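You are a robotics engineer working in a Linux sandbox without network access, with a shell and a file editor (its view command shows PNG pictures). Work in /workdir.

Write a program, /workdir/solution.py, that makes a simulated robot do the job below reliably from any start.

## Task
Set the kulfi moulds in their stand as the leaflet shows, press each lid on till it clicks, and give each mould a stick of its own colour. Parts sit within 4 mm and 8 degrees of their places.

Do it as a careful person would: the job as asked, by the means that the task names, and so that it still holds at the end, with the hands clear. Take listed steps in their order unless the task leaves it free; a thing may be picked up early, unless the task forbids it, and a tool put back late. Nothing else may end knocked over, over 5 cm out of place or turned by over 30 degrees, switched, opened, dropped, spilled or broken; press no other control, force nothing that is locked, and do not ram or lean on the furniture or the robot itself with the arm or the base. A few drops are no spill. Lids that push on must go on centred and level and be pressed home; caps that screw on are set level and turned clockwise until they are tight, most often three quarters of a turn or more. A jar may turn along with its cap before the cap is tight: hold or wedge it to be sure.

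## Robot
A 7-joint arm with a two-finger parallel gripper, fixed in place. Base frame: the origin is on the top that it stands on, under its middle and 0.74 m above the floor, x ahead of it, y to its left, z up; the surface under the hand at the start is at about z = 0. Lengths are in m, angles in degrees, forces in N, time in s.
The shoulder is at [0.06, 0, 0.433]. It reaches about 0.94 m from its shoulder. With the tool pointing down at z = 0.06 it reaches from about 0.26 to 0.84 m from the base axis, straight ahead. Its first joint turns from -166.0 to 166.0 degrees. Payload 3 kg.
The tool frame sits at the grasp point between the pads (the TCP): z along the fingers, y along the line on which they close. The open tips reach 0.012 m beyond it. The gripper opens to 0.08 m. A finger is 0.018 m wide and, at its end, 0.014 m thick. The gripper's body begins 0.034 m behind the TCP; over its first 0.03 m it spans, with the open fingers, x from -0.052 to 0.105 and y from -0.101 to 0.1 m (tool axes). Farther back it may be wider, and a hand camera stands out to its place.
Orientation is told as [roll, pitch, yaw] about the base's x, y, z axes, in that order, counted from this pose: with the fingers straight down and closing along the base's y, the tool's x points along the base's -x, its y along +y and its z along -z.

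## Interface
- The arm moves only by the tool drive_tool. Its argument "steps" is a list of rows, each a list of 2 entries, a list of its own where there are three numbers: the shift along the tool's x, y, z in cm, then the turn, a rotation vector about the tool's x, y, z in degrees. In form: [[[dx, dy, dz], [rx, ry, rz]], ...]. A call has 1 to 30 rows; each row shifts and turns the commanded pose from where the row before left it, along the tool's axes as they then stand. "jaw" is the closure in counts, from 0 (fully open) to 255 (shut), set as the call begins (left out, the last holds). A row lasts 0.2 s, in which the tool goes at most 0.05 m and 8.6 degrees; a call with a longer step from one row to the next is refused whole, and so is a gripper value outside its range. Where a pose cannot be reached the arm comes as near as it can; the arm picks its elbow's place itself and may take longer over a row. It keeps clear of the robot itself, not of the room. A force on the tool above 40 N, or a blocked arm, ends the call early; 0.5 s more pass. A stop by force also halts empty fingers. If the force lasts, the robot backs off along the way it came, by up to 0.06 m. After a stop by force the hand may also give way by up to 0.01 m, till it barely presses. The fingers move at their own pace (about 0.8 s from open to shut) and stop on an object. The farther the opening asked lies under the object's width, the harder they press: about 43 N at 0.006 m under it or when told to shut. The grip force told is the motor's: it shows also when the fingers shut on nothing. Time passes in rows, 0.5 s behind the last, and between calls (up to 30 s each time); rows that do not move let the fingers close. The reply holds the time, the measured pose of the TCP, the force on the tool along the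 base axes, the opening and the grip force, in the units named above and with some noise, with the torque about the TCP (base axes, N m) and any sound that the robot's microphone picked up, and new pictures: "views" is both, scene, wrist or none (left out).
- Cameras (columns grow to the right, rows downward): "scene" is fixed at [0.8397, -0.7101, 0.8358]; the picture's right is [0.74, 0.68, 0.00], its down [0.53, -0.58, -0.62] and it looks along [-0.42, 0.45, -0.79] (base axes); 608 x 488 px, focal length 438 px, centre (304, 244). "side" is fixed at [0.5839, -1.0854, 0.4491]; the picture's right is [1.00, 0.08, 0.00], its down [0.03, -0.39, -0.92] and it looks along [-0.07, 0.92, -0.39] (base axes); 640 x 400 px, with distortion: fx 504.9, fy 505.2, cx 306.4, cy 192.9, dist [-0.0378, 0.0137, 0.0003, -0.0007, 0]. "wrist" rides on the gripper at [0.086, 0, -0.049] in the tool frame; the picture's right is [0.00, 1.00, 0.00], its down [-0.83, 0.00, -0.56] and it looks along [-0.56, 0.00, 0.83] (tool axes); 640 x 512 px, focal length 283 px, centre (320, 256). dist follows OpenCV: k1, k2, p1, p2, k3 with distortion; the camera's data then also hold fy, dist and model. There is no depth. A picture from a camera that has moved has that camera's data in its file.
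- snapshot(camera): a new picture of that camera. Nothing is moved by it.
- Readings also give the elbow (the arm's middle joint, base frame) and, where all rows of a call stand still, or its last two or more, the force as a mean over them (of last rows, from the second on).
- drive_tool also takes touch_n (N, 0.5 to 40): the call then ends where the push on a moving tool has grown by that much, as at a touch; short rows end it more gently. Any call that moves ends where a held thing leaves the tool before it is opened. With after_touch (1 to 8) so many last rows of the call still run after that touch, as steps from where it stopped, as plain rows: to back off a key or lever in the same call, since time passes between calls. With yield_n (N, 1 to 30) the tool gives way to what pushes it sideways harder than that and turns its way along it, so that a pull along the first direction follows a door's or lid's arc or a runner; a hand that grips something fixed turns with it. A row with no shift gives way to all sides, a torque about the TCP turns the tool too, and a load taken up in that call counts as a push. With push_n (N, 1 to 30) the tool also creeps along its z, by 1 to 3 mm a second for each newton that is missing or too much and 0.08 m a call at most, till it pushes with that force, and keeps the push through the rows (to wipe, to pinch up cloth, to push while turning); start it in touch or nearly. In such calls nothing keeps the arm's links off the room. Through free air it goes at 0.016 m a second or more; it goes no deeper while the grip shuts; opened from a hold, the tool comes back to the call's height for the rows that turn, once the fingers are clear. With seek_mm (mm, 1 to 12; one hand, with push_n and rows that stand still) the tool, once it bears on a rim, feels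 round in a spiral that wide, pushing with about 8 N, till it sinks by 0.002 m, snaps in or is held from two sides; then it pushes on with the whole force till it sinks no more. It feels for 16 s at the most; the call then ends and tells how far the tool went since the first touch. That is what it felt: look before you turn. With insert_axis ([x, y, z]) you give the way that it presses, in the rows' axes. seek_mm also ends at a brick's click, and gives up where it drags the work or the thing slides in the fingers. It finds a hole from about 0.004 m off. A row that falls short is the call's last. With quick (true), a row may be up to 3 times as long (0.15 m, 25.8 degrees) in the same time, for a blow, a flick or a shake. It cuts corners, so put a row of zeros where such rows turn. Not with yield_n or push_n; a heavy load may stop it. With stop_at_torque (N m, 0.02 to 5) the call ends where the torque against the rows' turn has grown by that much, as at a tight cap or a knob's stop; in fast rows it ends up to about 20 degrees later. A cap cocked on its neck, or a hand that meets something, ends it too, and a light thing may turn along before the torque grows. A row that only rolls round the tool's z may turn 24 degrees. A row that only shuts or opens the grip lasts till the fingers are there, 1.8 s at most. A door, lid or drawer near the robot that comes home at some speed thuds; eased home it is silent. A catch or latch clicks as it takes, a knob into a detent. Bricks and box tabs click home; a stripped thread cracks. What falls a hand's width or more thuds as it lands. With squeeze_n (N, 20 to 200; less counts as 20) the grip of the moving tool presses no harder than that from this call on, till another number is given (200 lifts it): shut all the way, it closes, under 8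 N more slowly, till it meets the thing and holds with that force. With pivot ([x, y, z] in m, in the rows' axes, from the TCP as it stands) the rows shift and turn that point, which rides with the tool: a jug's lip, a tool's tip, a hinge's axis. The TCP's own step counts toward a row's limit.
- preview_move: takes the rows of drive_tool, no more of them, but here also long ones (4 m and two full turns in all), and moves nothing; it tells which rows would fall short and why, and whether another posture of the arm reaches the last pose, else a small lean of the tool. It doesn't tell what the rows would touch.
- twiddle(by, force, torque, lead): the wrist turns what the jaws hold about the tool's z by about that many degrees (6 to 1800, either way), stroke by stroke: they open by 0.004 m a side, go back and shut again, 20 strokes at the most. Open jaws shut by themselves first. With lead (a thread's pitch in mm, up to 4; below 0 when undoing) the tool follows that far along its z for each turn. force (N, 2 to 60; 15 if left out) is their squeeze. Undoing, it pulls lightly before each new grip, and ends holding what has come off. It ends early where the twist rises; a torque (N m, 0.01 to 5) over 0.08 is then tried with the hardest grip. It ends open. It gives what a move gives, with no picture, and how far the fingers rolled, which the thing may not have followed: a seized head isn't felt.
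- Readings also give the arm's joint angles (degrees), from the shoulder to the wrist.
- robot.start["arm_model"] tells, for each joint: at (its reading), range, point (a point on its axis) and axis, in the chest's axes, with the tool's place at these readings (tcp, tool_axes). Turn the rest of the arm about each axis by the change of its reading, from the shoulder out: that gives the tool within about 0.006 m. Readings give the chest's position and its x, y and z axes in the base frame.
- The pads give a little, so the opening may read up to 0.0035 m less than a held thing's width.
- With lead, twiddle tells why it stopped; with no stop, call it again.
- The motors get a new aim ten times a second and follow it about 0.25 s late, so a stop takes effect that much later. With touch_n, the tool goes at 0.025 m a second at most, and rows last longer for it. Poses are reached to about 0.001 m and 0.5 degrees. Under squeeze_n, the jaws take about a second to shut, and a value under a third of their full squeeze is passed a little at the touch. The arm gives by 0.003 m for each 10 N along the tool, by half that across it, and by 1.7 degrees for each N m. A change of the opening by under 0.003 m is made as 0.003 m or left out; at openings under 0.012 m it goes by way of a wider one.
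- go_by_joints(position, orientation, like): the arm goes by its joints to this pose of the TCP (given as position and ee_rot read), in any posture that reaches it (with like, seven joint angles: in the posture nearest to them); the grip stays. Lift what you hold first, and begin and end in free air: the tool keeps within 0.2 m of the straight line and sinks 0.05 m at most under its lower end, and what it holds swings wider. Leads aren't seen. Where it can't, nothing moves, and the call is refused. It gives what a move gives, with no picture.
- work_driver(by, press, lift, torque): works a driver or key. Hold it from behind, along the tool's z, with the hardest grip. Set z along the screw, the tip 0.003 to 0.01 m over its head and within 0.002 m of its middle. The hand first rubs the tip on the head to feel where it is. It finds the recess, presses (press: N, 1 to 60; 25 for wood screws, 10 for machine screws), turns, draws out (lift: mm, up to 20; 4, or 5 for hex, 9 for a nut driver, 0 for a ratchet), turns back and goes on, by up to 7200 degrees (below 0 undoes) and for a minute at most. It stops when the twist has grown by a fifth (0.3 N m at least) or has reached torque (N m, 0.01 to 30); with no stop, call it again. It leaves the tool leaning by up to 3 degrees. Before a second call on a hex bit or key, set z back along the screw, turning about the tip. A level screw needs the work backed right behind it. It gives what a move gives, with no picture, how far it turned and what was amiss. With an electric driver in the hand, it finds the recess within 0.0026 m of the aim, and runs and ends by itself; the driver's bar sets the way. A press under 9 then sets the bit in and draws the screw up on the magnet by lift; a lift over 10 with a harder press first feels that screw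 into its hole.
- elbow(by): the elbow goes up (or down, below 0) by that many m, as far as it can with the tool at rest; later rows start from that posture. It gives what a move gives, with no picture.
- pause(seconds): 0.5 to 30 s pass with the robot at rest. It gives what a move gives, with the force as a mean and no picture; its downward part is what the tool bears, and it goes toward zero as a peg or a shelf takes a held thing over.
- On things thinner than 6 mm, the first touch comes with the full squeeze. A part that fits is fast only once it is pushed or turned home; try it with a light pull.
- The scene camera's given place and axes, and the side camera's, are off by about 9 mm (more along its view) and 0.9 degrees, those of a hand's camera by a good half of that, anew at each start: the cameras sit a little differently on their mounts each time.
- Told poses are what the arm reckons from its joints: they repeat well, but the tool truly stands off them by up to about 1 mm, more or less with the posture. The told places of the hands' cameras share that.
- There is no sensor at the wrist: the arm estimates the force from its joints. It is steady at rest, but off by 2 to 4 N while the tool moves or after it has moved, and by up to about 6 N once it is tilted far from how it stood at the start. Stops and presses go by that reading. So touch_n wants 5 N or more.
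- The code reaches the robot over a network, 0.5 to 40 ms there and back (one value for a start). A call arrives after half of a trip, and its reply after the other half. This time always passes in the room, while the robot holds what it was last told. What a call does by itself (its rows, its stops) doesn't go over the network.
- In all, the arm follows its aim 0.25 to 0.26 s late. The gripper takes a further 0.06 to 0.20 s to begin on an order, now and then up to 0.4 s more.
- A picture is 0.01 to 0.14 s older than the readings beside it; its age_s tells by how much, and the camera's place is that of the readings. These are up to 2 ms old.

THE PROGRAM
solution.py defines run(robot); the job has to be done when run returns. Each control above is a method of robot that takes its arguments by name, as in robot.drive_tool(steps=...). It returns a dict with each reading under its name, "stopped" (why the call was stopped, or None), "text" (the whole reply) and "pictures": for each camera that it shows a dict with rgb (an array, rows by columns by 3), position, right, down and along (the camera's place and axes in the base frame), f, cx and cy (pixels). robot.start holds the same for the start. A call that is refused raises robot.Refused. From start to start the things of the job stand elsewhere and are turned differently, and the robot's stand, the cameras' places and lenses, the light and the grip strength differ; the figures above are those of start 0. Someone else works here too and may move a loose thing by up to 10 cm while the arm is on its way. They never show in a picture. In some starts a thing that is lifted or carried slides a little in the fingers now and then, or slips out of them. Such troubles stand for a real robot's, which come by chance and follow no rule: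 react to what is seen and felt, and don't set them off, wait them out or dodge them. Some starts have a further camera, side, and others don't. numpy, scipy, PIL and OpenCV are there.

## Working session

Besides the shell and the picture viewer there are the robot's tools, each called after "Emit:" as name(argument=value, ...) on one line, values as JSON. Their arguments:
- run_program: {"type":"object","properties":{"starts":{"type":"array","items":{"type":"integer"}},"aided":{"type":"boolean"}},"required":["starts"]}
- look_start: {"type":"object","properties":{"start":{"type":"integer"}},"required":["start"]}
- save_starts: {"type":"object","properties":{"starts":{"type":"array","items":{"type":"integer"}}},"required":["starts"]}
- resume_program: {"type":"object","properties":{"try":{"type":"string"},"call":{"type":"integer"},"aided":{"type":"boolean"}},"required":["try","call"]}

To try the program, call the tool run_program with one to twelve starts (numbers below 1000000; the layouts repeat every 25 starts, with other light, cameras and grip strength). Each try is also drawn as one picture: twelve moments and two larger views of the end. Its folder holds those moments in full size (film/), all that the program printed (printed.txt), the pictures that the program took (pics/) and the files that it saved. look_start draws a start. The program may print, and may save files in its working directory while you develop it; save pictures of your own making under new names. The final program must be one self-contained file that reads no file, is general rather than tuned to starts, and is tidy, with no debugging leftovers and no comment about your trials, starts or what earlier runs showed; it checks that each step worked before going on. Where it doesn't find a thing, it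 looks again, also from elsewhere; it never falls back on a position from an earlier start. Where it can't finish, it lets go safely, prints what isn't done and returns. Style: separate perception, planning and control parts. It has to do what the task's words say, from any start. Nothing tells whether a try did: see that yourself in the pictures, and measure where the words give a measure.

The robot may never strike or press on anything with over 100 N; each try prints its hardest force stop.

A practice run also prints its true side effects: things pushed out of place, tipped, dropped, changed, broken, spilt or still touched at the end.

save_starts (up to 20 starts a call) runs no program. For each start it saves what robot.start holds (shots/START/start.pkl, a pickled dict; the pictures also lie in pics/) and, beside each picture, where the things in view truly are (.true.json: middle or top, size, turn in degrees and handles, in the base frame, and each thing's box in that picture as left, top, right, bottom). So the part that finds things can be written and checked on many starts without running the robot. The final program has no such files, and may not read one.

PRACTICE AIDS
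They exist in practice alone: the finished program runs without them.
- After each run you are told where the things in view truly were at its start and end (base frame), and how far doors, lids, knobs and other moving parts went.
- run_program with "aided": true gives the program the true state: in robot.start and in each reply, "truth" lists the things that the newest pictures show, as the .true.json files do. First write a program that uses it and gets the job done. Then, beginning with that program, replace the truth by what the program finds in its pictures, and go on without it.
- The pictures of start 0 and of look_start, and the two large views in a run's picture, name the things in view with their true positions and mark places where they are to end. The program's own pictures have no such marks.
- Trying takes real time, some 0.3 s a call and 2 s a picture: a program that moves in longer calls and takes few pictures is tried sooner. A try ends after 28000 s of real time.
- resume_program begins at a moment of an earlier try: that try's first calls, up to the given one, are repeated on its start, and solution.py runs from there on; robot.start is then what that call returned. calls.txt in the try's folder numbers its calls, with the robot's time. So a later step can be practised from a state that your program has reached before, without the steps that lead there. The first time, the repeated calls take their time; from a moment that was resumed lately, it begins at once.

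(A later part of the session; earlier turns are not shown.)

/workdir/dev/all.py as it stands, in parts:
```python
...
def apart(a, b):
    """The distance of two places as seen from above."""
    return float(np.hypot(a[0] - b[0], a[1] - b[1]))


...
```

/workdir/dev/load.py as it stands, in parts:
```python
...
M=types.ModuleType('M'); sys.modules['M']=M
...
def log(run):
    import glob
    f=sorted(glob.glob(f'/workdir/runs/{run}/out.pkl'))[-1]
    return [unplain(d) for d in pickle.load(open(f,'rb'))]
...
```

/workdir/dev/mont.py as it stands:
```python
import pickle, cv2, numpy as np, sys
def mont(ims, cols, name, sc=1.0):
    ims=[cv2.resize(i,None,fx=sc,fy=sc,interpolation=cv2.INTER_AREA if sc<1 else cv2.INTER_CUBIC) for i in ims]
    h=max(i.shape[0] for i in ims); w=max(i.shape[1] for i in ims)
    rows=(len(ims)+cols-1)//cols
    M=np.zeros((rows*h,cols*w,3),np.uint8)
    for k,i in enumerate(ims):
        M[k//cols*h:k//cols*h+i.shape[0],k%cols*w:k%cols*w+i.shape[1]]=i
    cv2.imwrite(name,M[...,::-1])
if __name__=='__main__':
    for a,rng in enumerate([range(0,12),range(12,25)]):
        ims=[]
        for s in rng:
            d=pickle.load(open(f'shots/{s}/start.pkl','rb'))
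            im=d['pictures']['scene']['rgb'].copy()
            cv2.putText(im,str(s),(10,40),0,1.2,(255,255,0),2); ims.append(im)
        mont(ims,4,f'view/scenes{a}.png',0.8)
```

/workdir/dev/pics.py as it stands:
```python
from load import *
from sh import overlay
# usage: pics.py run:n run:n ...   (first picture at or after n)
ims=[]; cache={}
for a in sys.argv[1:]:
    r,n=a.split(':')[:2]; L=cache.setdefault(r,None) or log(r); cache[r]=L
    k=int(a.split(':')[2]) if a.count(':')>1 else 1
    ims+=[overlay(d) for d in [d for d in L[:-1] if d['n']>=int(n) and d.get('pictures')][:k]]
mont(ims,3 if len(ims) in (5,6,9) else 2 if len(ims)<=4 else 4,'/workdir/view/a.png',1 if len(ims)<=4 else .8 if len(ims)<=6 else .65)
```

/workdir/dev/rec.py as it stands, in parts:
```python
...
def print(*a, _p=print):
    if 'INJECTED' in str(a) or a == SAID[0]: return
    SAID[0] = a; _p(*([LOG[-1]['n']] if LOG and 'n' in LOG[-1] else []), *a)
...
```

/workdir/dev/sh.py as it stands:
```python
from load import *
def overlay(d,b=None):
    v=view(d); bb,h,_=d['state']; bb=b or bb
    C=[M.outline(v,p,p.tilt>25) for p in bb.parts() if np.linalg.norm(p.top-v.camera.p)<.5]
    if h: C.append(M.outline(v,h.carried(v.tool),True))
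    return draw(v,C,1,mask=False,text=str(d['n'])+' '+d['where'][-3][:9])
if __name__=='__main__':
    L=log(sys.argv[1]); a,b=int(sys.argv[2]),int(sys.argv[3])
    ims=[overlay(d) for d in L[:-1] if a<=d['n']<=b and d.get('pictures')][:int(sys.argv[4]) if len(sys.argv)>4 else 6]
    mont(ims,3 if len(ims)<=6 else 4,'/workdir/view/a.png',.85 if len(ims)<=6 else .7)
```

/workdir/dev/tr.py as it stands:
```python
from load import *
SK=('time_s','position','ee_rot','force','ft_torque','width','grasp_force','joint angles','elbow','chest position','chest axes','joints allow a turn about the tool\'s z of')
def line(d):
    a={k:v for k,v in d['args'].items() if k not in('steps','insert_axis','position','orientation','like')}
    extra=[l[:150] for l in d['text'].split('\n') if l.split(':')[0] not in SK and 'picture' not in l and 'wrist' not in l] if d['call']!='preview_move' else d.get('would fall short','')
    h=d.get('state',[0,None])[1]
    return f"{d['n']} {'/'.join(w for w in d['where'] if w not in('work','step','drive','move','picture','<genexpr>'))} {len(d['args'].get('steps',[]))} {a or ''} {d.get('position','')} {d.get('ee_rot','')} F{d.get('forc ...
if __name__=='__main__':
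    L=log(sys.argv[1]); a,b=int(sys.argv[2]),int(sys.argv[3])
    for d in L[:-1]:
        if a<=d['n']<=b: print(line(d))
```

Emit:
run_program(starts=[600,601,603,604,608,610,612,613,615,616,619,621])

```text
start 600: the program ran to its end; ended at 788 s after 490 calls; force stops 0; side effects: none; picture: runs/022_start600/film.png
truly, at the start (base frame, m): kulfi stand middle [0.474, -0.279, 0.024], turned -41.0 degrees; yellow kulfi mould middle [0.323, -0.066, 0.046], turned -38.0 degrees; yellow kulfi stick middle [0.423, -0.065, 0.06], turned -38.0 degrees; green kulfi mould middle [0.385, -0.114, 0.046], turned -38.0 degrees; green kulfi stick middle [0.3, 0.031, 0.06], turned -38.0 degrees; pink kulfi mould middle [0.262, -0.018, 0.046], turned -38.0 degrees; pink kulfi stick middle [0.36, -0.018, 0.06], turned -38.0 degrees; pink kulfi mould middle [0.689, -0.444, 0.046], turned -50.0 degrees; pink kulfi stick middle [0.786, -0.465, 0.06], turned -50.0 degrees; green kulfi mould middle [0.739, -0.504, 0.046], turned -50.0 degrees; green kulfi stick middle [0.686, -0.344, 0.06], turned -50.0 degrees; yellow kulfi mould middle [0.639, -0.384, 0.046], turned -50.0 degrees; yellow kulfi stick middle [0.737, -0.404, 0.06], turned -50.0 degrees; mould lid middle [0.219, -0.074, 0.016], turned -38.0 degrees; mould lid middle [0.28, -0.122, 0.016], turned -38.0 degrees; mould lid middle [0.342, -0.169, 0.016], turned -38.0 degrees
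truly, at the end (base frame, m): kulfi stand middle [0.474, -0.279, 0.024], turned -41.0 degrees; yellow kulfi mould middle [0.503, -0.349, 0.046], turned -45.0 degrees; yellow kulfi stick middle [0.445, -0.21, 0.082], turned -33.0 degrees; green kulfi mould middle [0.496, -0.255, 0.046], turned -68.0 degrees; green kulfi stick middle [0.451, -0.306, 0.082], turned 28.0 degrees; pink kulfi mould middle [0.4, -0.262, 0.046], turned -50.0 degrees; pink kulfi stick middle [0.547, -0.299, 0.082], turned -35.0 degrees; pink kulfi mould middle [0.547, -0.299, 0.046], turned -64.0 degrees; pink kulfi stick middle [0.4, -0.261, 0.082], turned 76.0 degrees; green kulfi mould middle [0.451, -0.306, 0.046], turned 78.0 degrees; green kulfi stick middle [0.496, -0.255, 0.082], turned -52.0 degrees; yellow kulfi mould middle [0.445, -0.21, 0.046], turned -46.0 degrees; yellow kulfi stick middle [0.504, -0.35, 0.082], turned -49.0 degrees; mould lid middle [0.503, -0.349, 0.082], turned -49.0 degrees; mould lid middle [0.4, -0.262, 0.082], turned -62.0 degrees; mould lid middle [0.496, -0.255, 0.082], turned -38.0 degrees
490 Done.
cpu 60

start 601: the program ran to its end; ended at 779 s after 490 calls; force stops 0; side effects: none; picture: runs/022_start601/film.png
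truly, at the start (base frame, m): kulfi stand middle [0.506, 0.234, 0.024], turned -136.0 degrees; yellow kulfi mould middle [0.71, 0.387, 0.046], turned -139.0 degrees; yellow kulfi stick middle [0.692, 0.289, 0.06], turned -139.0 degrees; green kulfi mould middle [0.651, 0.336, 0.046], turned -139.0 degrees; green kulfi stick middle [0.81, 0.391, 0.06], turned -139.0 degrees; pink kulfi mould middle [0.769, 0.438, 0.046], turned -139.0 degrees; pink kulfi stick middle [0.75, 0.341, 0.06], turned -139.0 degrees; pink kulfi mould middle [0.357, 0.028, 0.046], turned -137.0 degrees; pink kulfi stick middle [0.342, -0.07, 0.06], turned -137.0 degrees; green kulfi mould middle [0.3, -0.026, 0.046], turned -137.0 degrees; green kulfi stick middle [0.456, 0.036, 0.06], turned -137.0 degrees; yellow kulfi mould middle [0.414, 0.081, 0.046], turned -137.0 degrees; yellow kulfi stick middle [0.399, -0.018, 0.06], turned -137.0 degrees; mould lid middle [0.723, 0.491, 0.016], turned -139.0 degrees; mould lid middle [0.664, 0.44, 0.016], turned -139.0 degrees; mould lid middle [0.605, 0.389, 0.016], turned -139.0 degrees
truly, at the end (base frame, m): kulfi stand middle [0.506, 0.234, 0.024], turned -136.0 degrees; yellow kulfi mould middle [0.434, 0.212, 0.046], turned -140.0 degrees; yellow kulfi stick middle [0.579, 0.258, 0.082], turned -137.0 degrees; green kulfi mould middle [0.529, 0.21, 0.046], turned -134.0 degrees; green kulfi stick middle [0.482, 0.259, 0.082], turned -156.0 degrees; pink kulfi mould middle [0.532, 0.306, 0.046], turned -158.0 degrees; pink kulfi stick middle [0.532, 0.306, 0.082], turned -143.0 degrees; pink kulfi mould middle [0.482, 0.163, 0.046], turned -111.0 degrees; pink kulfi stick middle [0.482, 0.163, 0.082], turned -141.0 degrees; green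 kulfi mould middle [0.482, 0.26, 0.046], turned -139.0 degrees; green kulfi stick middle [0.53, 0.21, 0.082], turned -140.0 degrees; yellow kulfi mould middle [0.579, 0.257, 0.046], turned -134.0 degrees; yellow kulfi stick middle [0.434, 0.212, 0.082], turned -134.0 degrees; mould lid middle [0.482, 0.26, 0.082], turned 37.0 degrees; mould lid middle [0.482, 0.163, 0.082], turned -164.0 degrees; mould lid middle [0.579, 0.257, 0.082], turned -150.0 degrees
490 Done.
cpu 56

start 603: the program ran to its end; ended at 2466 s after 1266 calls; force stops 0; side effects: none; picture: runs/022_start603/film.png
truly, at the start (base frame, m): kulfi stand middle [0.522, 0.186, 0.024], turned 4.0 degrees; yellow kulfi mould middle [0.27, 0.191, 0.046], turned 0.0 degrees; yellow kulfi stick middle [0.348, 0.253, 0.06], turned 0.0 degrees; green kulfi mould middle [0.348, 0.191, 0.046], turned 0.0 degrees; green kulfi stick middle [0.192, 0.253, 0.06], turned 0.0 degrees; pink kulfi mould middle [0.192, 0.191, 0.046], turned 0.0 degrees; pink kulfi stick middle [0.27, 0.252, 0.06], turned 0.0 degrees; pink kulfi mould middle [0.814, 0.187, 0.046], turned 4.0 degrees; pink kulfi stick middle [0.887, 0.253, 0.06], turned 4.0 degrees; green kulfi mould middle [0.892, 0.192, 0.046], turned 4.0 degrees; green kulfi stick middle [0.732, 0.243, 0.06], turned 4.0 degrees; yellow kulfi mould middle [0.736, 0.181, 0.046], turned 4.0 degrees; yellow kulfi stick middle [0.81, 0.249, 0.06], turned 4.0 degrees; mould lid middle [0.192, 0.121, 0.016], turned 0.0 degrees; mould lid middle [0.27, 0.121, 0.016], turned 0.0 degrees; mould lid middle [0.348, 0.121, 0.016], turned 0.0 degrees
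truly, at the end (base frame, m): kulfi stand middle [0.523, 0.186, 0.024], turned 4.0 degrees; yellow kulfi mould middle [0.454, 0.215, 0.046], turned -33.0 degrees; yellow kulfi stick middle [0.348, 0.253, 0.06], turned 0.0 degrees; green kulfi mould middle [0.521, 0.22, 0.046], turned 2.0 degrees; green kulfi stick middle [0.192, 0.253, 0.06], turned 0.0 degrees; pink kulfi mould middle [0.456, 0.148, 0.046], turned -5.0 degrees; pink kulfi stick middle [0.27, 0.252, 0.06], turned 0.0 degrees; pink kulfi mould middle [0.589, 0.225, 0.046], turned -27.0 degrees; pink kulfi stick middle [0.888, 0.253, 0.06], turned 4.0 degrees; green kulfi mould middle [0.892, 0.192, 0.046], turned 4.0 degrees; green kulfi stick middle [0.732, 0.243, 0.06], turned 4.0 degrees; yellow kulfi mould middle [0.526, 0.152, 0.046], turned 7.0 degrees; yellow kulfi stick middle [0.81, 0.249, 0.06], turned 4.0 degrees; mould lid middle [0.192, 0.121, 0.016], turned 0.0 degrees; mould lid middle [0.27, 0.121, 0.016], turned 0.0 degrees; mould lid middle [0.348, 0.121, 0.016], turned 0.0 degrees
383 Looking again: no mould for the front right place was found in reach
1034 Looking again: no mould for the back right place was found in reach
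1266 Not done: no mould in the back right place; no mould in the front right place; no lid in the back left place; no lid in the back middle place; no lid in the back right place; no lid in the front left place; no lid in the front middle place; no lid in the front right place; no stick in the back left place; no stick in the back middle place; no stick in the back right place; no stick in the front left place; no stick in the front middle place; no stick in the front right place
cpu 342

start 604: the program ran to its end; ended at 884 s after 539 calls; force stops 0; side effects: none; picture: runs/022_start604/film.png
truly, at the start (base frame, m): kulfi stand middle [0.523, 0.196, 0.024], turned 9.0 degrees; yellow kulfi mould middle [0.26, 0.179, 0.046], turned 4.0 degrees; yellow kulfi stick middle [0.334, 0.246, 0.06], turned 4.0 degrees; green kulfi mould middle [0.338, 0.184, 0.046], turned 4.0 degrees; green kulfi stick middle [0.178, 0.235, 0.06], turned 4.0 degrees; pink kulfi mould middle [0.182, 0.173, 0.046], turned 4.0 degrees; pink kulfi stick middle [0.256, 0.239, 0.06], turned 4.0 degrees; pink kulfi mould middle [0.814, 0.172, 0.046], turned -18.0 degrees; pink kulfi stick middle [0.907, 0.206, 0.06], turned -18.0 degrees; green kulfi mould middle [0.888, 0.148, 0.046], turned -18.0 degrees; green kulfi stick middle [0.759, 0.255, 0.06], turned -18.0 degrees; yellow kulfi mould middle [0.74, 0.196, 0.046], turned -18.0 degrees; yellow kulfi stick middle [0.833, 0.231, 0.06], turned -18.0 degrees; mould lid middle [0.187, 0.103, 0.016], turned 4.0 degrees; mould lid middle [0.265, 0.109, 0.016], turned 4.0 degrees; mould lid middle [0.343, 0.114, 0.016], turned 4.0 degrees
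truly, at the end (base frame, m): kulfi stand middle [0.523, 0.196, 0.024], turned 9.0 degrees; yellow kulfi mould middle [0.596, 0.173, 0.046], turned 0.0 degrees; yellow kulfi stick middle [0.452, 0.219, 0.082], turned 1.0 degrees; green kulfi mould middle [0.518, 0.229, 0.046], turned 5.0 degrees; green kulfi stick middle [0.529, 0.163, 0.082], turned 2.0 degrees; pink kulfi mould middle [0.462, 0.151, 0.046], turned -19.0 degrees; pink kulfi stick middle [0.585, 0.24, 0.082], turned 7.0 degrees; pink kulfi mould middle [0.586, 0.24, 0.046], turned -16.0 degrees; pink kulfi stick middle [0.462, 0.152, 0.082], turned 107.0 degrees; green kulfi mould middle [0.529, 0.163, 0.046], turned 30.0 degrees; green kulfi stick middle [0.518, 0.229, 0.082], turned -8.0 degrees; yellow kulfi mould middle [0.452, 0.218, 0.046], turned -11.0 degrees; yellow kulfi stick middle [0.597, 0.173, 0.082], turned -36.0 degrees; mould lid middle [0.596, 0.173, 0.082], turned 42.0 degrees; mould lid middle [0.462, 0.151, 0.082], turned -22.0 degrees; mould lid middle [0.518, 0.229, 0.082], turned -25.0 degrees
406 Looking again: a move fell short: stopped in row 4: the held thing left the tool; the commanded pose is now the measured one
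539 Done.
cpu 71

start 608: the program ran to its end; ended at 867 s after 527 calls; force stops 0; side effects: none; picture: runs/022_start608/film.png
truly, at the start (base frame, m): kulfi stand middle [0.52, 0.169, 0.024], turned -2.0 degrees; yellow kulfi mould middle [0.264, 0.189, 0.046], turned -3.0 degrees; yellow kulfi stick middle [0.345, 0.247, 0.06], turned -3.0 degrees; green kulfi mould middle [0.342, 0.185, 0.046], turned -3.0 degrees; green kulfi stick middle [0.189, 0.255, 0.06], turned -3.0 degrees; pink kulfi mould middle [0.186, 0.193, 0.046], turned -3.0 degrees; pink kulfi stick middle [0.267, 0.25, 0.06], turned -3.0 degrees; pink kulfi mould middle [0.802, 0.18, 0.046], turned 11.0 degrees; pink kulfi stick middle [0.867, 0.254, 0.06], turned 11.0 degrees; green kulfi mould middle [0.879, 0.194, 0.046], turned 11.0 degrees; green kulfi stick middle [0.714, 0.226, 0.06], turned 11.0 degrees; yellow kulfi mould middle [0.726, 0.165, 0.046], turned 11.0 degrees; yellow kulfi stick middle [0.791, 0.241, 0.06], turned 11.0 degrees; mould lid middle [0.183, 0.123, 0.016], turned -3.0 degrees; mould lid middle [0.261, 0.119, 0.016], turned -3.0 degrees; mould lid middle [0.339, 0.115, 0.016], turned -3.0 degrees
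truly, at the end (base frame, m): kulfi stand middle [0.516, 0.17, 0.024], turned -1.0 degrees; yellow kulfi mould middle [0.582, 0.135, 0.046], turned -2.0 degrees; yellow kulfi stick middle [0.449, 0.205, 0.082], turned -6.0 degrees; green kulfi mould middle [0.517, 0.204, 0.046], turned -18.0 degrees; green kulfi stick middle [0.516, 0.137, 0.082], turned 1.0 degrees; pink kulfi mould middle [0.448, 0.136, 0.046], turned 3.0 degrees; pink kulfi stick middle [0.584, 0.203, 0.082], turned -4.0 degrees; pink kulfi mould middle [0.584, 0.203, 0.046], turned -20.0 degrees; pink kulfi stick middle [0.448, 0.136, 0.082], turned 153.0 degrees; green kulfi mould middle [0.515, 0.136, 0.046], turned 124.0 degrees; green kulfi stick middle [0.517, 0.204, 0.082], turned 6.0 degrees; yellow kulfi mould middle [0.449, 0.204, 0.046], turned 5.0 degrees; yellow kulfi stick middle [0.583, 0.136, 0.082], turned 8.0 degrees; mould lid middle [0.582, 0.135, 0.082], turned 35.0 degrees; mould lid middle [0.448, 0.136, 0.082], turned -3.0 degrees; mould lid middle [0.517, 0.204, 0.082], turned -23.0 degrees
78 Looking again: the green mould is not seen in the back middle place
527 Done.
cpu 67

start 610: the program ran to its end; ended at 773 s after 485 calls; force stops 0; side effects: none; picture: runs/022_start610/film.png
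truly, at the start (base frame, m): kulfi stand middle [0.525, -0.191, 0.024], turned 175.0 degrees; yellow kulfi mould middle [0.789, -0.227, 0.046], turned -177.0 degrees; yellow kulfi stick middle [0.715, -0.293, 0.06], turned -177.0 degrees; green kulfi mould middle [0.711, -0.231, 0.046], turned -177.0 degrees; green kulfi stick middle [0.871, -0.284, 0.06], turned -177.0 degrees; pink kulfi mould middle [0.867, -0.222, 0.046], turned -177.0 degrees; pink kulfi stick middle [0.793, -0.287, 0.06], turned -177.0 degrees; pink kulfi mould middle [0.258, -0.235, 0.046], turned 172.0 degrees; pink kulfi stick middle [0.172, -0.284, 0.06], turned 172.0 degrees; green kulfi mould middle [0.18, -0.224, 0.046], turned 172.0 degrees; green kulfi stick middle [0.326, -0.307, 0.06], turned 172.0 degrees; yellow kulfi mould middle [0.335, -0.245, 0.046], turned 172.0 degrees; yellow kulfi stick middle [0.249, -0.296, 0.06], turned 172.0 degrees; mould lid middle [0.863, -0.152, 0.016], turned -177.0 degrees; mould lid middle [0.785, -0.157, 0.016], turned -177.0 degrees; mould lid middle [0.707, -0.161, 0.016], turned -177.0 degrees
truly, at the end (base frame, m): kulfi stand middle [0.525, -0.191, 0.024], turned 175.0 degrees; yellow kulfi mould middle [0.46, -0.151, 0.046], turned -179.0 degrees; yellow kulfi stick middle [0.46, -0.152, 0.082], turned -172.0 degrees; green kulfi mould middle [0.523, -0.225, 0.046], turned -173.0 degrees; green kulfi stick middle [0.527, -0.157, 0.082], turned 179.0 degrees; pink kulfi mould middle [0.596, -0.163, 0.046], turned 154.0 degrees; pink kulfi stick middle [0.596, -0.163, 0.082], turned -172.0 degrees; pink kulfi mould middle [0.455, -0.22, 0.046], turned -157.0 degrees; pink kulfi stick middle [0.455, -0.219, 0.082], turned 173.0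 degrees; green kulfi mould middle [0.527, -0.157, 0.046], turned 178.0 degrees; green kulfi stick middle [0.523, -0.225, 0.082], turned 174.0 degrees; yellow kulfi mould middle [0.59, -0.231, 0.046], turned 171.0 degrees; yellow kulfi stick middle [0.59, -0.232, 0.082], turned 176.0 degrees; mould lid middle [0.527, -0.157, 0.082], turned -12.0 degrees; mould lid middle [0.455, -0.22, 0.082], turned 146.0 degrees; mould lid middle [0.59, -0.231, 0.082], turned 174.0 degrees
485 Done.
cpu 56

start 612: the program ran to its end; ended at 780 s after 490 calls; force stops 0; side effects: none; picture: runs/022_start612/film.png
truly, at the start (base frame, m): kulfi stand middle [0.523, 0.168, 0.024], turned 3.0 degrees; yellow kulfi mould middle [0.259, 0.186, 0.046], turned -6.0 degrees; yellow kulfi stick middle [0.344, 0.239, 0.06], turned -6.0 degrees; green kulfi mould middle [0.337, 0.177, 0.046], turned -6.0 degrees; green kulfi stick middle [0.189, 0.256, 0.06], turned -6.0 degrees; pink kulfi mould middle [0.182, 0.195, 0.046], turned -6.0 degrees; pink kulfi stick middle [0.266, 0.247, 0.06], turned -6.0 degrees; pink kulfi mould middle [0.786, 0.182, 0.046], turned -5.0 degrees; pink kulfi stick middle [0.869, 0.236, 0.06], turned -5.0 degrees; green kulfi mould middle [0.864, 0.175, 0.046], turned -5.0 degrees; green kulfi stick middle [0.714, 0.25, 0.06], turned -5.0 degrees; yellow kulfi mould middle [0.709, 0.188, 0.046], turned -5.0 degrees; yellow kulfi stick middle [0.792, 0.244, 0.06], turned -5.0 degrees; mould lid middle [0.174, 0.125, 0.016], turned -6.0 degrees; mould lid middle [0.252, 0.116, 0.016], turned -6.0 degrees; mould lid middle [0.329, 0.108, 0.016], turned -6.0 degrees
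truly, at the end (base frame, m): kulfi stand middle [0.523, 0.168, 0.024], turned 3.0 degrees; yellow kulfi mould middle [0.593, 0.138, 0.046], turned -7.0 degrees; yellow kulfi stick middle [0.455, 0.199, 0.082], turned -13.0 degrees; green kulfi mould middle [0.523, 0.202, 0.046], turned -25.0 degrees; green kulfi stick middle [0.526, 0.134, 0.082], turned -4.0 degrees; pink kulfi mould middle [0.458, 0.131, 0.046], turned 54.0 degrees; pink kulfi stick middle [0.591, 0.205, 0.082], turned -4.0 degrees; pink kulfi mould middle [0.59, 0.205, 0.046], turned -27.0 degrees; pink kulfi stick middle [0.458, 0.131, 0.082], turned 7.0 degrees; green kulfi mould middle [0.525, 0.133, 0.046], turned 119.0 degrees; green kulfi stick middle [0.523, 0.202, 0.082], turned -2.0 degrees; yellow kulfi mould middle [0.454, 0.199, 0.046], turned -4.0 degrees; yellow kulfi stick middle [0.594, 0.139, 0.082], turned -10.0 degrees; mould lid middle [0.593, 0.138, 0.082], turned 27.0 degrees; mould lid middle [0.525, 0.133, 0.082], turned -1.0 degrees; mould lid middle [0.59, 0.205, 0.082], turned -17.0 degrees
490 Done.
cpu 60

start 613: the program ran to its end; ended at 808 s after 494 calls; force stops 0; side effects: none; picture: runs/022_start613/film.png
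truly, at the start (base frame, m): kulfi stand middle [0.508, -0.233, 0.024], turned -50.0 degrees; yellow kulfi mould middle [0.306, -0.053, 0.046], turned -45.0 degrees; yellow kulfi stick middle [0.405, -0.064, 0.06], turned -45.0 degrees; green kulfi mould middle [0.361, -0.108, 0.046], turned -45.0 degrees; green kulfi stick middle [0.295, 0.046, 0.06], turned -45.0 degrees; pink kulfi mould middle [0.251, 0.002, 0.046], turned -45.0 degrees; pink kulfi stick middle [0.349, -0.009, 0.06], turned -45.0 degrees; pink kulfi mould middle [0.696, -0.447, 0.046], turned -59.0 degrees; pink kulfi stick middle [0.789, -0.482, 0.06], turned -59.0 degrees; green kulfi mould middle [0.737, -0.513, 0.046], turned -59.0 degrees; green kulfi stick middle [0.709, -0.348, 0.06], turned -59.0 degrees; yellow kulfi mould middle [0.656, -0.38, 0.046], turned -59.0 degrees; yellow kulfi stick middle [0.749, -0.415, 0.06], turned -59.0 degrees; mould lid middle [0.201, -0.047, 0.016], turned -45.0 degrees; mould lid middle [0.256, -0.102, 0.016], turned -45.0 degrees; mould lid middle [0.312, -0.157, 0.016], turned -45.0 degrees
truly, at the end (base frame, m): kulfi stand middle [0.508, -0.233, 0.024], turned -50.0 degrees; yellow kulfi mould middle [0.526, -0.307, 0.046], turned -49.0 degrees; yellow kulfi stick middle [0.49, -0.16, 0.082], turned -48.0 degrees; green kulfi mould middle [0.535, -0.211, 0.046], turned -69.0 degrees; green kulfi stick middle [0.483, -0.256, 0.082], turned -46.0 degrees; pink kulfi mould middle [0.438, -0.203, 0.046], turned -163.0 degrees; pink kulfi stick middle [0.579, -0.264, 0.082], turned -41.0 degrees; pink kulfi mould middle [0.579, -0.264, 0.046], turned -71.0 degrees; pink kulfi stick middle [0.438, -0.203, 0.082], turned 17.0 degrees; green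 kulfi mould middle [0.482, -0.256, 0.046], turned 77.0 degrees; green kulfi stick middle [0.535, -0.211, 0.082], turned -53.0 degrees; yellow kulfi mould middle [0.491, -0.16, 0.046], turned -57.0 degrees; yellow kulfi stick middle [0.527, -0.308, 0.082], turned -59.0 degrees; mould lid middle [0.526, -0.307, 0.082], turned -61.0 degrees; mould lid middle [0.438, -0.203, 0.082], turned -74.0 degrees; mould lid middle [0.535, -0.211, 0.082], turned -47.0 degrees
494 Done.
cpu 58

start 615: the program ran to its end; ended at 799 s after 499 calls; force stops 0; side effects: none; picture: runs/022_start615/film.png
truly, at the start (base frame, m): kulfi stand middle [0.517, -0.219, 0.024], turned -180.0 degrees; yellow kulfi mould middle [0.774, -0.242, 0.046], turned -174.0 degrees; yellow kulfi stick middle [0.703, -0.312, 0.06], turned -174.0 degrees; green kulfi mould middle [0.696, -0.25, 0.046], turned -174.0 degrees; green kulfi stick middle [0.858, -0.296, 0.06], turned -174.0 degrees; pink kulfi mould middle [0.851, -0.234, 0.046], turned -174.0 degrees; pink kulfi stick middle [0.78, -0.303, 0.06], turned -174.0 degrees; pink kulfi mould middle [0.244, -0.225, 0.046], turned 171.0 degrees; pink kulfi stick middle [0.157, -0.272, 0.06], turned 171.0 degrees; green kulfi mould middle [0.167, -0.212, 0.046], turned 171.0 degrees; green kulfi stick middle [0.311, -0.299, 0.06], turned 171.0 degrees; yellow kulfi mould middle [0.321, -0.237, 0.046], turned 171.0 degrees; yellow kulfi stick middle [0.234, -0.286, 0.06], turned 171.0 degrees; mould lid middle [0.844, -0.164, 0.016], turned -174.0 degrees; mould lid middle [0.766, -0.173, 0.016], turned -174.0 degrees; mould lid middle [0.689, -0.181, 0.016], turned -174.0 degrees
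truly, at the end (base frame, m): kulfi stand middle [0.517, -0.219, 0.024], turned -180.0 degrees; yellow kulfi mould middle [0.45, -0.185, 0.046], turned -171.0 degrees; yellow kulfi stick middle [0.451, -0.185, 0.082], turned -171.0 degrees; green kulfi mould middle [0.518, -0.254, 0.046], turned -171.0 degrees; green kulfi stick middle [0.518, -0.185, 0.082], turned 173.0 degrees; pink kulfi mould middle [0.586, -0.184, 0.046], turned 164.0 degrees; pink kulfi stick middle [0.587, -0.185, 0.082], turned -169.0 degrees; pink kulfi mould middle [0.449, -0.253, 0.046], turned -156.0 degrees; pink kulfi stick middle [0.449, -0.252, 0.082], turned 170.0 degrees; green kulfi mould middle [0.518, -0.185, 0.046], turned -178.0 degrees; green kulfi stick middle [0.518, -0.254, 0.082], turned 170.0 degrees; yellow kulfi mould middle [0.586, -0.253, 0.046], turned 166.0 degrees; yellow kulfi stick middle [0.587, -0.253, 0.082], turned 173.0 degrees; mould lid middle [0.518, -0.185, 0.082], turned -94.0 degrees; mould lid middle [0.449, -0.253, 0.082], turned -158.0 degrees; mould lid middle [0.586, -0.253, 0.082], turned -174.0 degrees
499 Done.
cpu 60

start 616: the program ran to its end; ended at 776 s after 489 calls; force stops 0; side effects: none; picture: runs/022_start616/film.png
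truly, at the start (base frame, m): kulfi stand middle [0.522, 0.141, 0.024], turned 3.0 degrees; yellow kulfi mould middle [0.253, 0.178, 0.046], turned -10.0 degrees; yellow kulfi stick middle [0.341, 0.226, 0.06], turned -10.0 degrees; green kulfi mould middle [0.33, 0.165, 0.046], turned -10.0 degrees; green kulfi stick middle [0.187, 0.253, 0.06], turned -10.0 degrees; pink kulfi mould middle [0.176, 0.191, 0.046], turned -10.0 degrees; pink kulfi stick middle [0.263, 0.238, 0.06], turned -10.0 degrees; pink kulfi mould middle [0.775, 0.17, 0.046], turned -3.0 degrees; pink kulfi stick middle [0.857, 0.226, 0.06], turned -3.0 degrees; green kulfi mould middle [0.853, 0.165, 0.046], turned -3.0 degrees; green kulfi stick middle [0.701, 0.237, 0.06], turned -3.0 degrees; yellow kulfi mould middle [0.697, 0.175, 0.046], turned -3.0 degrees; yellow kulfi stick middle [0.779, 0.232, 0.06], turned -3.0 degrees; mould lid middle [0.165, 0.122, 0.016], turned -10.0 degrees; mould lid middle [0.241, 0.109, 0.016], turned -10.0 degrees; mould lid middle [0.318, 0.096, 0.016], turned -10.0 degrees
truly, at the end (base frame, m): kulfi stand middle [0.522, 0.141, 0.024], turned 3.0 degrees; yellow kulfi mould middle [0.592, 0.111, 0.046], turned -122.0 degrees; yellow kulfi stick middle [0.453, 0.172, 0.082], turned -8.0 degrees; green kulfi mould middle [0.521, 0.175, 0.046], turned -31.0 degrees; green kulfi stick middle [0.525, 0.107, 0.082], turned -11.0 degrees; pink kulfi mould middle [0.456, 0.104, 0.046], turned -34.0 degrees; pink kulfi stick middle [0.589, 0.18, 0.082], turned -7.0 degrees; pink kulfi mould middle [0.589, 0.179, 0.046], turned -17.0 degrees; pink kulfi stick middle [0.457, 0.104, 0.082], turned -26.0 degrees; green kulfi mould middle [0.525, 0.107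, 0.046], turned 18.0 degrees; green kulfi stick middle [0.521, 0.176, 0.082], turned -4.0 degrees; yellow kulfi mould middle [0.453, 0.172, 0.046], turned -6.0 degrees; yellow kulfi stick middle [0.593, 0.111, 0.082], turned -2.0 degrees; mould lid middle [0.592, 0.111, 0.082], turned 20.0 degrees; mould lid middle [0.525, 0.107, 0.082], turned -8.0 degrees; mould lid middle [0.589, 0.179, 0.082], turned -12.0 degrees
489 Done.
cpu 59

start 619: the program ran to its end; ended at 802 s after 489 calls; force stops 0; side effects: none; picture: runs/022_start619/film.png
truly, at the start (base frame, m): kulfi stand middle [0.523, 0.165, 0.024], turned -9.0 degrees; yellow kulfi mould middle [0.252, 0.183, 0.046], turned -1.0 degrees; yellow kulfi stick middle [0.33, 0.245, 0.06], turned -1.0 degrees; green kulfi mould middle [0.33, 0.183, 0.046], turned -1.0 degrees; green kulfi stick middle [0.175, 0.246, 0.06], turned -1.0 degrees; pink kulfi mould middle [0.174, 0.184, 0.046], turned -1.0 degrees; pink kulfi stick middle [0.252, 0.244, 0.06], turned -1.0 degrees; pink kulfi mould middle [0.798, 0.175, 0.046], turned 9.0 degrees; pink kulfi stick middle [0.866, 0.247, 0.06], turned 9.0 degrees; green kulfi mould middle [0.875, 0.187, 0.046], turned 9.0 degrees; green kulfi stick middle [0.712, 0.225, 0.06], turned 9.0 degrees; yellow kulfi mould middle [0.721, 0.164, 0.046], turned 9.0 degrees; yellow kulfi stick middle [0.789, 0.237, 0.06], turned 9.0 degrees; mould lid middle [0.173, 0.114, 0.016], turned -1.0 degrees; mould lid middle [0.251, 0.113, 0.016], turned -1.0 degrees; mould lid middle [0.329, 0.113, 0.016], turned -1.0 degrees
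truly, at the end (base frame, m): kulfi stand middle [0.524, 0.165, 0.024], turned -9.0 degrees; yellow kulfi mould middle [0.586, 0.121, 0.046], turned -1.0 degrees; yellow kulfi stick middle [0.463, 0.211, 0.082], turned -8.0 degrees; green kulfi mould middle [0.529, 0.199, 0.046], turned -33.0 degrees; green kulfi stick middle [0.519, 0.132, 0.082], turned 2.0 degrees; pink kulfi mould middle [0.452, 0.143, 0.046], turned -38.0 degrees; pink kulfi stick middle [0.597, 0.189, 0.082], turned -4.0 degrees; pink kulfi mould middle [0.597, 0.188, 0.046], turned -25.0 degrees; pink kulfi stick middle [0.452, 0.143, 0.082], turned 32.0 degrees; green kulfi mould middle [0.519, 0.132, 0.046], turned 112.0 degrees; green kulfi stick middle [0.529, 0.199, 0.082], turned 12.0 degrees; yellow kulfi mould middle [0.462, 0.21, 0.046], turned 12.0 degrees; yellow kulfi stick middle [0.586, 0.121, 0.082], turned 15.0 degrees; mould lid middle [0.586, 0.121, 0.082], turned 25.0 degrees; mould lid middle [0.452, 0.143, 0.082], turned -1.0 degrees; mould lid middle [0.529, 0.199, 0.082], turned -30.0 degrees
489 Done.
cpu 64

start 621: the program ran to its end; ended at 955 s after 573 calls; force stops 0; side effects: none; picture: runs/022_start621/film.png
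truly, at the start (base frame, m): kulfi stand middle [0.524, 0.168, 0.024], turned 4.0 degrees; yellow kulfi mould middle [0.268, 0.203, 0.046], turned 1.0 degrees; yellow kulfi stick middle [0.345, 0.267, 0.06], turned 1.0 degrees; green kulfi mould middle [0.346, 0.205, 0.046], turned 1.0 degrees; green kulfi stick middle [0.189, 0.263, 0.06], turned 1.0 degrees; pink kulfi mould middle [0.19, 0.201, 0.046], turned 1.0 degrees; pink kulfi stick middle [0.267, 0.264, 0.06], turned 1.0 degrees; pink kulfi mould middle [0.808, 0.17, 0.046], turned -3.0 degrees; pink kulfi stick middle [0.889, 0.228, 0.06], turned -3.0 degrees; green kulfi mould middle [0.886, 0.167, 0.046], turned -3.0 degrees; green kulfi stick middle [0.733, 0.236, 0.06], turned -3.0 degrees; yellow kulfi mould middle [0.73, 0.174, 0.046], turned -3.0 degrees; yellow kulfi stick middle [0.811, 0.233, 0.06], turned -3.0 degrees; mould lid middle [0.192, 0.131, 0.016], turned 1.0 degrees; mould lid middle [0.27, 0.133, 0.016], turned 1.0 degrees; mould lid middle [0.348, 0.135, 0.016], turned 1.0 degrees
truly, at the end (base frame, m): kulfi stand middle [0.524, 0.168, 0.024], turned 4.0 degrees; yellow kulfi mould middle [0.595, 0.139, 0.046], turned 0.0 degrees; yellow kulfi stick middle [0.455, 0.198, 0.082], turned 4.0 degrees; green kulfi mould middle [0.522, 0.203, 0.046], turned 0.0 degrees; green kulfi stick middle [0.528, 0.134, 0.082], turned 5.0 degrees; pink kulfi mould middle [0.459, 0.13, 0.046], turned -12.0 degrees; pink kulfi stick middle [0.59, 0.207, 0.082], turned -1.0 degrees; pink kulfi mould middle [0.59, 0.206, 0.046], turned -16.0 degrees; pink kulfi stick middle [0.459, 0.131, 0.082], turned 151.0 degrees; green kulfi mould middle [0.527, 0.134, 0.046], turned 32.0 degrees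; green kulfi stick middle [0.523, 0.203, 0.082], turned -1.0 degrees; yellow kulfi mould middle [0.455, 0.198, 0.046], turned -1.0 degrees; yellow kulfi stick middle [0.596, 0.14, 0.082], turned -7.0 degrees; mould lid middle [0.595, 0.139, 0.082], turned -9.0 degrees; mould lid middle [0.459, 0.13, 0.082], turned -20.0 degrees; mould lid middle [0.522, 0.203, 0.082], turned -10.0 degrees
298 Looking again: a move fell short: stopped in row 4: the held thing left the tool; the commanded pose is now the measured one
367 Looking again: the white lid is no longer where it was
573 Done.
cpu 90
```

```bash
cd /workdir/dev; python - <<'EOF'
from load import *
L=log('022_start603'); last=None
for d in L[:-1]:
    b,h,_=d['state']
    s=([(s.colour,list(s.parts)) for s in b.sockets],[(str(p),p.top.round(3).tolist(),round(p.tilt),p.doubtful) for p in b.loose if p.kind=='mould'],h and str(h.part))
    key=str([[x[1] for x in s[0]],[(x[0],x[3]) for x in s[1]],s[2]])
    if key!=last and d['n']<420: print(d['n'],'/'.join(d['where'][-3:]),''.join(x[0][0] if x[1] else '-' for x in s[0]),[(x[0][0],x[1][:2],x[2],'?'*x[3]) for x in s[1]],s[2])
    last=key
EOF
```

```text
1 survey/rise/drive ------ [] None
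28 fly_to/rise/drive ------ [('g', [0.271, 0.191], 0, ''), ('g', [0.347, 0.19], 0, ''), ('p', [0.193, 0.192], 0, '')] None
32 fly_to/rise/drive ------ [('g', [0.271, 0.191], 0, ''), ('g', [0.347, 0.19], 0, ''), ('p', [0.193, 0.192], 0, ''), ('g', [0.736, 0.182], 0, ''), ('g', [0.891, 0.191], 0, '')] None
36 fly_to/rise/drive ------ [('g', [0.271, 0.194], 0, ''), ('g', [0.349, 0.193], 0, ''), ('p', [0.193, 0.192], 0, ''), ('g', [0.735, 0.179], 0, ''), ('g', [0.891, 0.191], 0, ''), ('p', [0.814, 0.183], 0, '')] None
56 fly_to/rise/drive ------ [('g', [0.352, 0.193], 0, ''), ('p', [0.193, 0.192], 0, ''), ('g', [0.738, 0.179], 0, ''), ('g', [0.894, 0.19], 0, ''), ('p', [0.816, 0.185], 0, ''), ('y', [0.27, 0.191], 0, '')] None
137 fly_to/rise/drive ------ [('g', [0.352, 0.193], 0, ''), ('p', [0.193, 0.192], 0, ''), ('g', [0.738, 0.179], 0, ''), ('g', [0.891, 0.192], 0, ''), ('p', [0.813, 0.188], 0, ''), ('y', [0.27, 0.191], 0, ''), ('y', [0.737, 0.182], 0, '?')] None
149 fly_to/rise/drive ------ [('g', [0.352, 0.193], 0, ''), ('p', [0.193, 0.192], 0, ''), ('g', [0.738, 0.179], 0, ''), ('g', [0.891, 0.192], 0, ''), ('p', [0.813, 0.188], 0, ''), ('y', [0.27, 0.191], 0, '')] None
277 pick/move/drive ------ [('g', [0.347, 0.191], 0, '?'), ('p', [0.193, 0.192], 0, ''), ('g', [0.737, 0.178], 0, ''), ('g', [0.891, 0.192], 0, ''), ('p', [0.813, 0.188], 0, ''), ('y', [0.27, 0.192], 0, '')] None
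280 pick/move/drive ------ [('p', [0.193, 0.192], 0, ''), ('g', [0.737, 0.178], 0, ''), ('g', [0.891, 0.192], 0, ''), ('p', [0.813, 0.188], 0, ''), ('y', [0.27, 0.192], 0, '')] green mould
289 place/let_go/set_jaws -g---- [('p', [0.193, 0.192], 0, ''), ('g', [0.737, 0.178], 0, ''), ('g', [0.891, 0.192], 0, ''), ('p', [0.813, 0.188], 0, ''), ('y', [0.27, 0.192], 0, '')] green mould
290 let_go/move/drive -g---- [('p', [0.193, 0.192], 0, ''), ('g', [0.737, 0.178], 0, ''), ('g', [0.891, 0.192], 0, ''), ('p', [0.813, 0.188], 0, ''), ('y', [0.27, 0.192], 0, '')] None
300 pick/move/drive -g---- [('p', [0.192, 0.192], 0, ''), ('g', [0.737, 0.178], 0, ''), ('g', [0.891, 0.192], 0, ''), ('p', [0.813, 0.188], 0, ''), ('y', [0.27, 0.191], 0, '?')] None
303 pick/move/drive -g---- [('p', [0.192, 0.192], 0, ''), ('g', [0.737, 0.178], 0, ''), ('g', [0.891, 0.192], 0, ''), ('p', [0.813, 0.188], 0, '')] yellow mould
312 place/let_go/set_jaws yg---- [('p', [0.192, 0.192], 0, ''), ('g', [0.737, 0.178], 0, ''), ('g', [0.891, 0.192], 0, ''), ('p', [0.813, 0.188], 0, '')] yellow mould
313 let_go/move/drive yg---- [('p', [0.192, 0.192], 0, ''), ('g', [0.737, 0.178], 0, ''), ('g', [0.891, 0.192], 0, ''), ('p', [0.813, 0.188], 0, '')] None
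323 pick/move/drive yg---- [('p', [0.192, 0.192], 0, ''), ('g', [0.736, 0.183], 0, ''), ('g', [0.892, 0.192], 0, ''), ('p', [0.814, 0.187], 0, '?')] None
326 pick/move/drive yg---- [('p', [0.192, 0.192], 0, ''), ('g', [0.736, 0.183], 0, ''), ('g', [0.892, 0.192], 0, '')] pink mould
335 place/let_go/set_jaws ygp--- [('p', [0.192, 0.192], 0, ''), ('g', [0.736, 0.183], 0, ''), ('g', [0.892, 0.192], 0, '')] pink mould
336 let_go/move/drive ygp--- [('p', [0.192, 0.192], 0, ''), ('g', [0.736, 0.183], 0, ''), ('g', [0.892, 0.192], 0, '')] None
346 pick/move/drive ygp--- [('p', [0.192, 0.192], 0, ''), ('g', [0.736, 0.182], 0, '?'), ('g', [0.892, 0.192], 0, '')] None
349 pick/move/drive ygp--- [('p', [0.192, 0.192], 0, ''), ('g', [0.892, 0.192], 0, '')] green mould
358 place/let_go/set_jaws ygp-g- [('p', [0.192, 0.192], 0, ''), ('g', [0.892, 0.192], 0, '')] green mould
359 let_go/move/drive ygp-g- [('p', [0.192, 0.192], 0, ''), ('g', [0.892, 0.192], 0, '')] None
369 pick/move/drive ygp-g- [('p', [0.191, 0.191], 0, '?'), ('g', [0.892, 0.192], 0, '')] None
372 pick/move/drive ygp-g- [('g', [0.892, 0.192], 0, '')] pink mould
381 place/let_go/set_jaws ygppg- [('g', [0.892, 0.192], 0, '')] pink mould
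382 let_go/move/drive ygppg- [('g', [0.892, 0.192], 0, '')] None
```

```bash
cd /workdir/dev && python tr.py 022_start608 66 80 | cut -c1-260
```

```text
66 pick 3  [0.3417, 0.1836, 0.1066] [0.1, 0.1, 73.3] F[-1.0, -3.4, -2.5] w0.0404  H[-0.1  0.  -1.3]/-0.0
67 pick 4  [0.3755, 0.2065, 0.2051] [0.0, 0.1, 73.3] F[1.1, -2.1, -0.1] w0.0404  H[-0.1  0.  -1.3]/-0.0
68 place/carry_over/can_drive 2    F w  H[-0.1  0.  -1.3]/-0.0
69 place/carry_over 5  [0.5213, 0.202, 0.2051] [-0.3, 0.0, 53.7] F[2.0, -1.0, -2.4] w0.0404  H[-0.1  0.  -1.3]/-0.0
70 place/take_aim/look 1 {'views': 'wrist'} [0.521, 0.202, 0.2052] [-0.3, 0.0, 53.7] F[2.0, -1.2, -2.6] w0.0404 ['mean force: [1.99, -1.05, -2.56]'] H[-0.1  0.  -1.3]/-0.0
71 place 4 {'touch_n': 8} [0.5209, 0.2019, 0.1334] [-0.3, 0.0, 53.8] F[0.2, 1.1, -4.0] w0.0404  H[-0.5  0.1 -1.5]/-0.2
72 place/take_aim/look 1 {'views': 'wrist'} [0.5209, 0.2019, 0.1336] [-0.3, 0.0, 53.8] F[0.2, 1.0, -4.0] w0.0404 ['mean force: [0.2, 1.04, -4.04]'] H[-0.5  0.1 -1.5]/-0.2
73 place 1  [0.5209, 0.2019, 0.1336] [-0.3, 0.0, 53.8] F[0.2, 1.0, -4.1] w0.0404  H[-0.8 -0.  -1.3]/-0.2
74 place/seat_mould/lower/descend 17 {'touch_n': 6} [0.5206, 0.2015, 0.0883] [-0.3, 0.0, 53.8] F[0.3, -1.0, -1.3] w0.0404 ["stopped in row 11: the force on the tool changed by as much as was asked; the commanded pose now lies on the row's line, as far along as
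75 place/seat_mould/press/press 4 {'push_n': 10, 'seek_mm': 4} [0.5144, 0.2026, 0.081] [-0.2, 0.1, 55.6] F[-0.3, 2.1, 7.1] w0.0404 ['mean force: [0.35, -0.63, 5.26]', 'the tool went since the first touch: [-0.0065, 0.0006, -0.0004]'] H[-0.8 -0.  -1.3]/-0.2
76 place/let_go/set_jaws 1 {'jaw': 77} [0.5143, 0.2026, 0.0808] [-0.2, 0.1, 55.6] F[0.9, -0.7, -1.6] w0.0554 ['mean force: [0.81, -0.6, -1.49]'] H[-0.8 -0.  -1.3]/-0.2
77 place/let_go 3  [0.5138, 0.2008, 0.1278] [-0.2, 0.1, 55.6] F[0.8, -1.2, -2.7] w0.0554 
78 place/look 1 {'views': 'wrist'} [0.5139, 0.2008, 0.1277] [-0.2, 0.1, 55.6] F[0.9, -1.3, -2.6] w0.0554 ['mean force: [0.86, -1.26, -2.58]']
79 <module>/reorient/rise 4  [0.5132, 0.2008, 0.2469] [-0.2, 0.1, 55.6] F[-2.2, -2.0, -2.6] w0.0554 
80 _run_code/<module>/reorient/set_jaws 1 {'jaw': 0} [0.5132, 0.2008, 0.2468] [-0.2, 0.1, 55.6] F[-1.5, -1.8, -1.7] w0.08 ['mean force: [-1.57, -1.87, -1.85]']
```

```bash
cd /workdir/dev && cat > hues.py <<'EOF'
# colour statistics of the parts per run, as seen in the survey views (parts from the first state with 18 known)
from load import *
import glob
out={}
for r in sorted(glob.glob('/workdir/runs/0[12][0-9]_*')):
    run=os.path.basename(r)
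    if run<'017' or not os.path.exists(r+'/out.pkl'): continue
    try: L=log(run)
    except Exception as e: print(run,e); continue
    first=next((d for d in L[:-1] if 'choose_move' in d['where']),None)
    if first is None: continue
    b=first['state'][0]
    if run=='022_start603':
        for p in b.loose:
            if p.kind=='mould' and M.apart(p.top,[.737,.18])<.01: p.colour='yellow'
    ds=[d for d in L[:first['n']] if d.get('pictures')][:12]
    pickle.dump([dict(d,state=None) for d in ds]+[[(p.kind,p.colour,p.top) for p in b.loose],(b.stand.p,b.stand.R),(b.leaflet.p,b.leaflet.R),(first['state'][2].p,first['state'][2].R)],open('/tmp/h_%s.pkl'%run,'wb'))
EOF
timeout 570 python hues.py; ls /tmp/h_*.pkl | wc -l; python pics.py 022_start603:26:2 022_start612:26:2
```

```text
35
```

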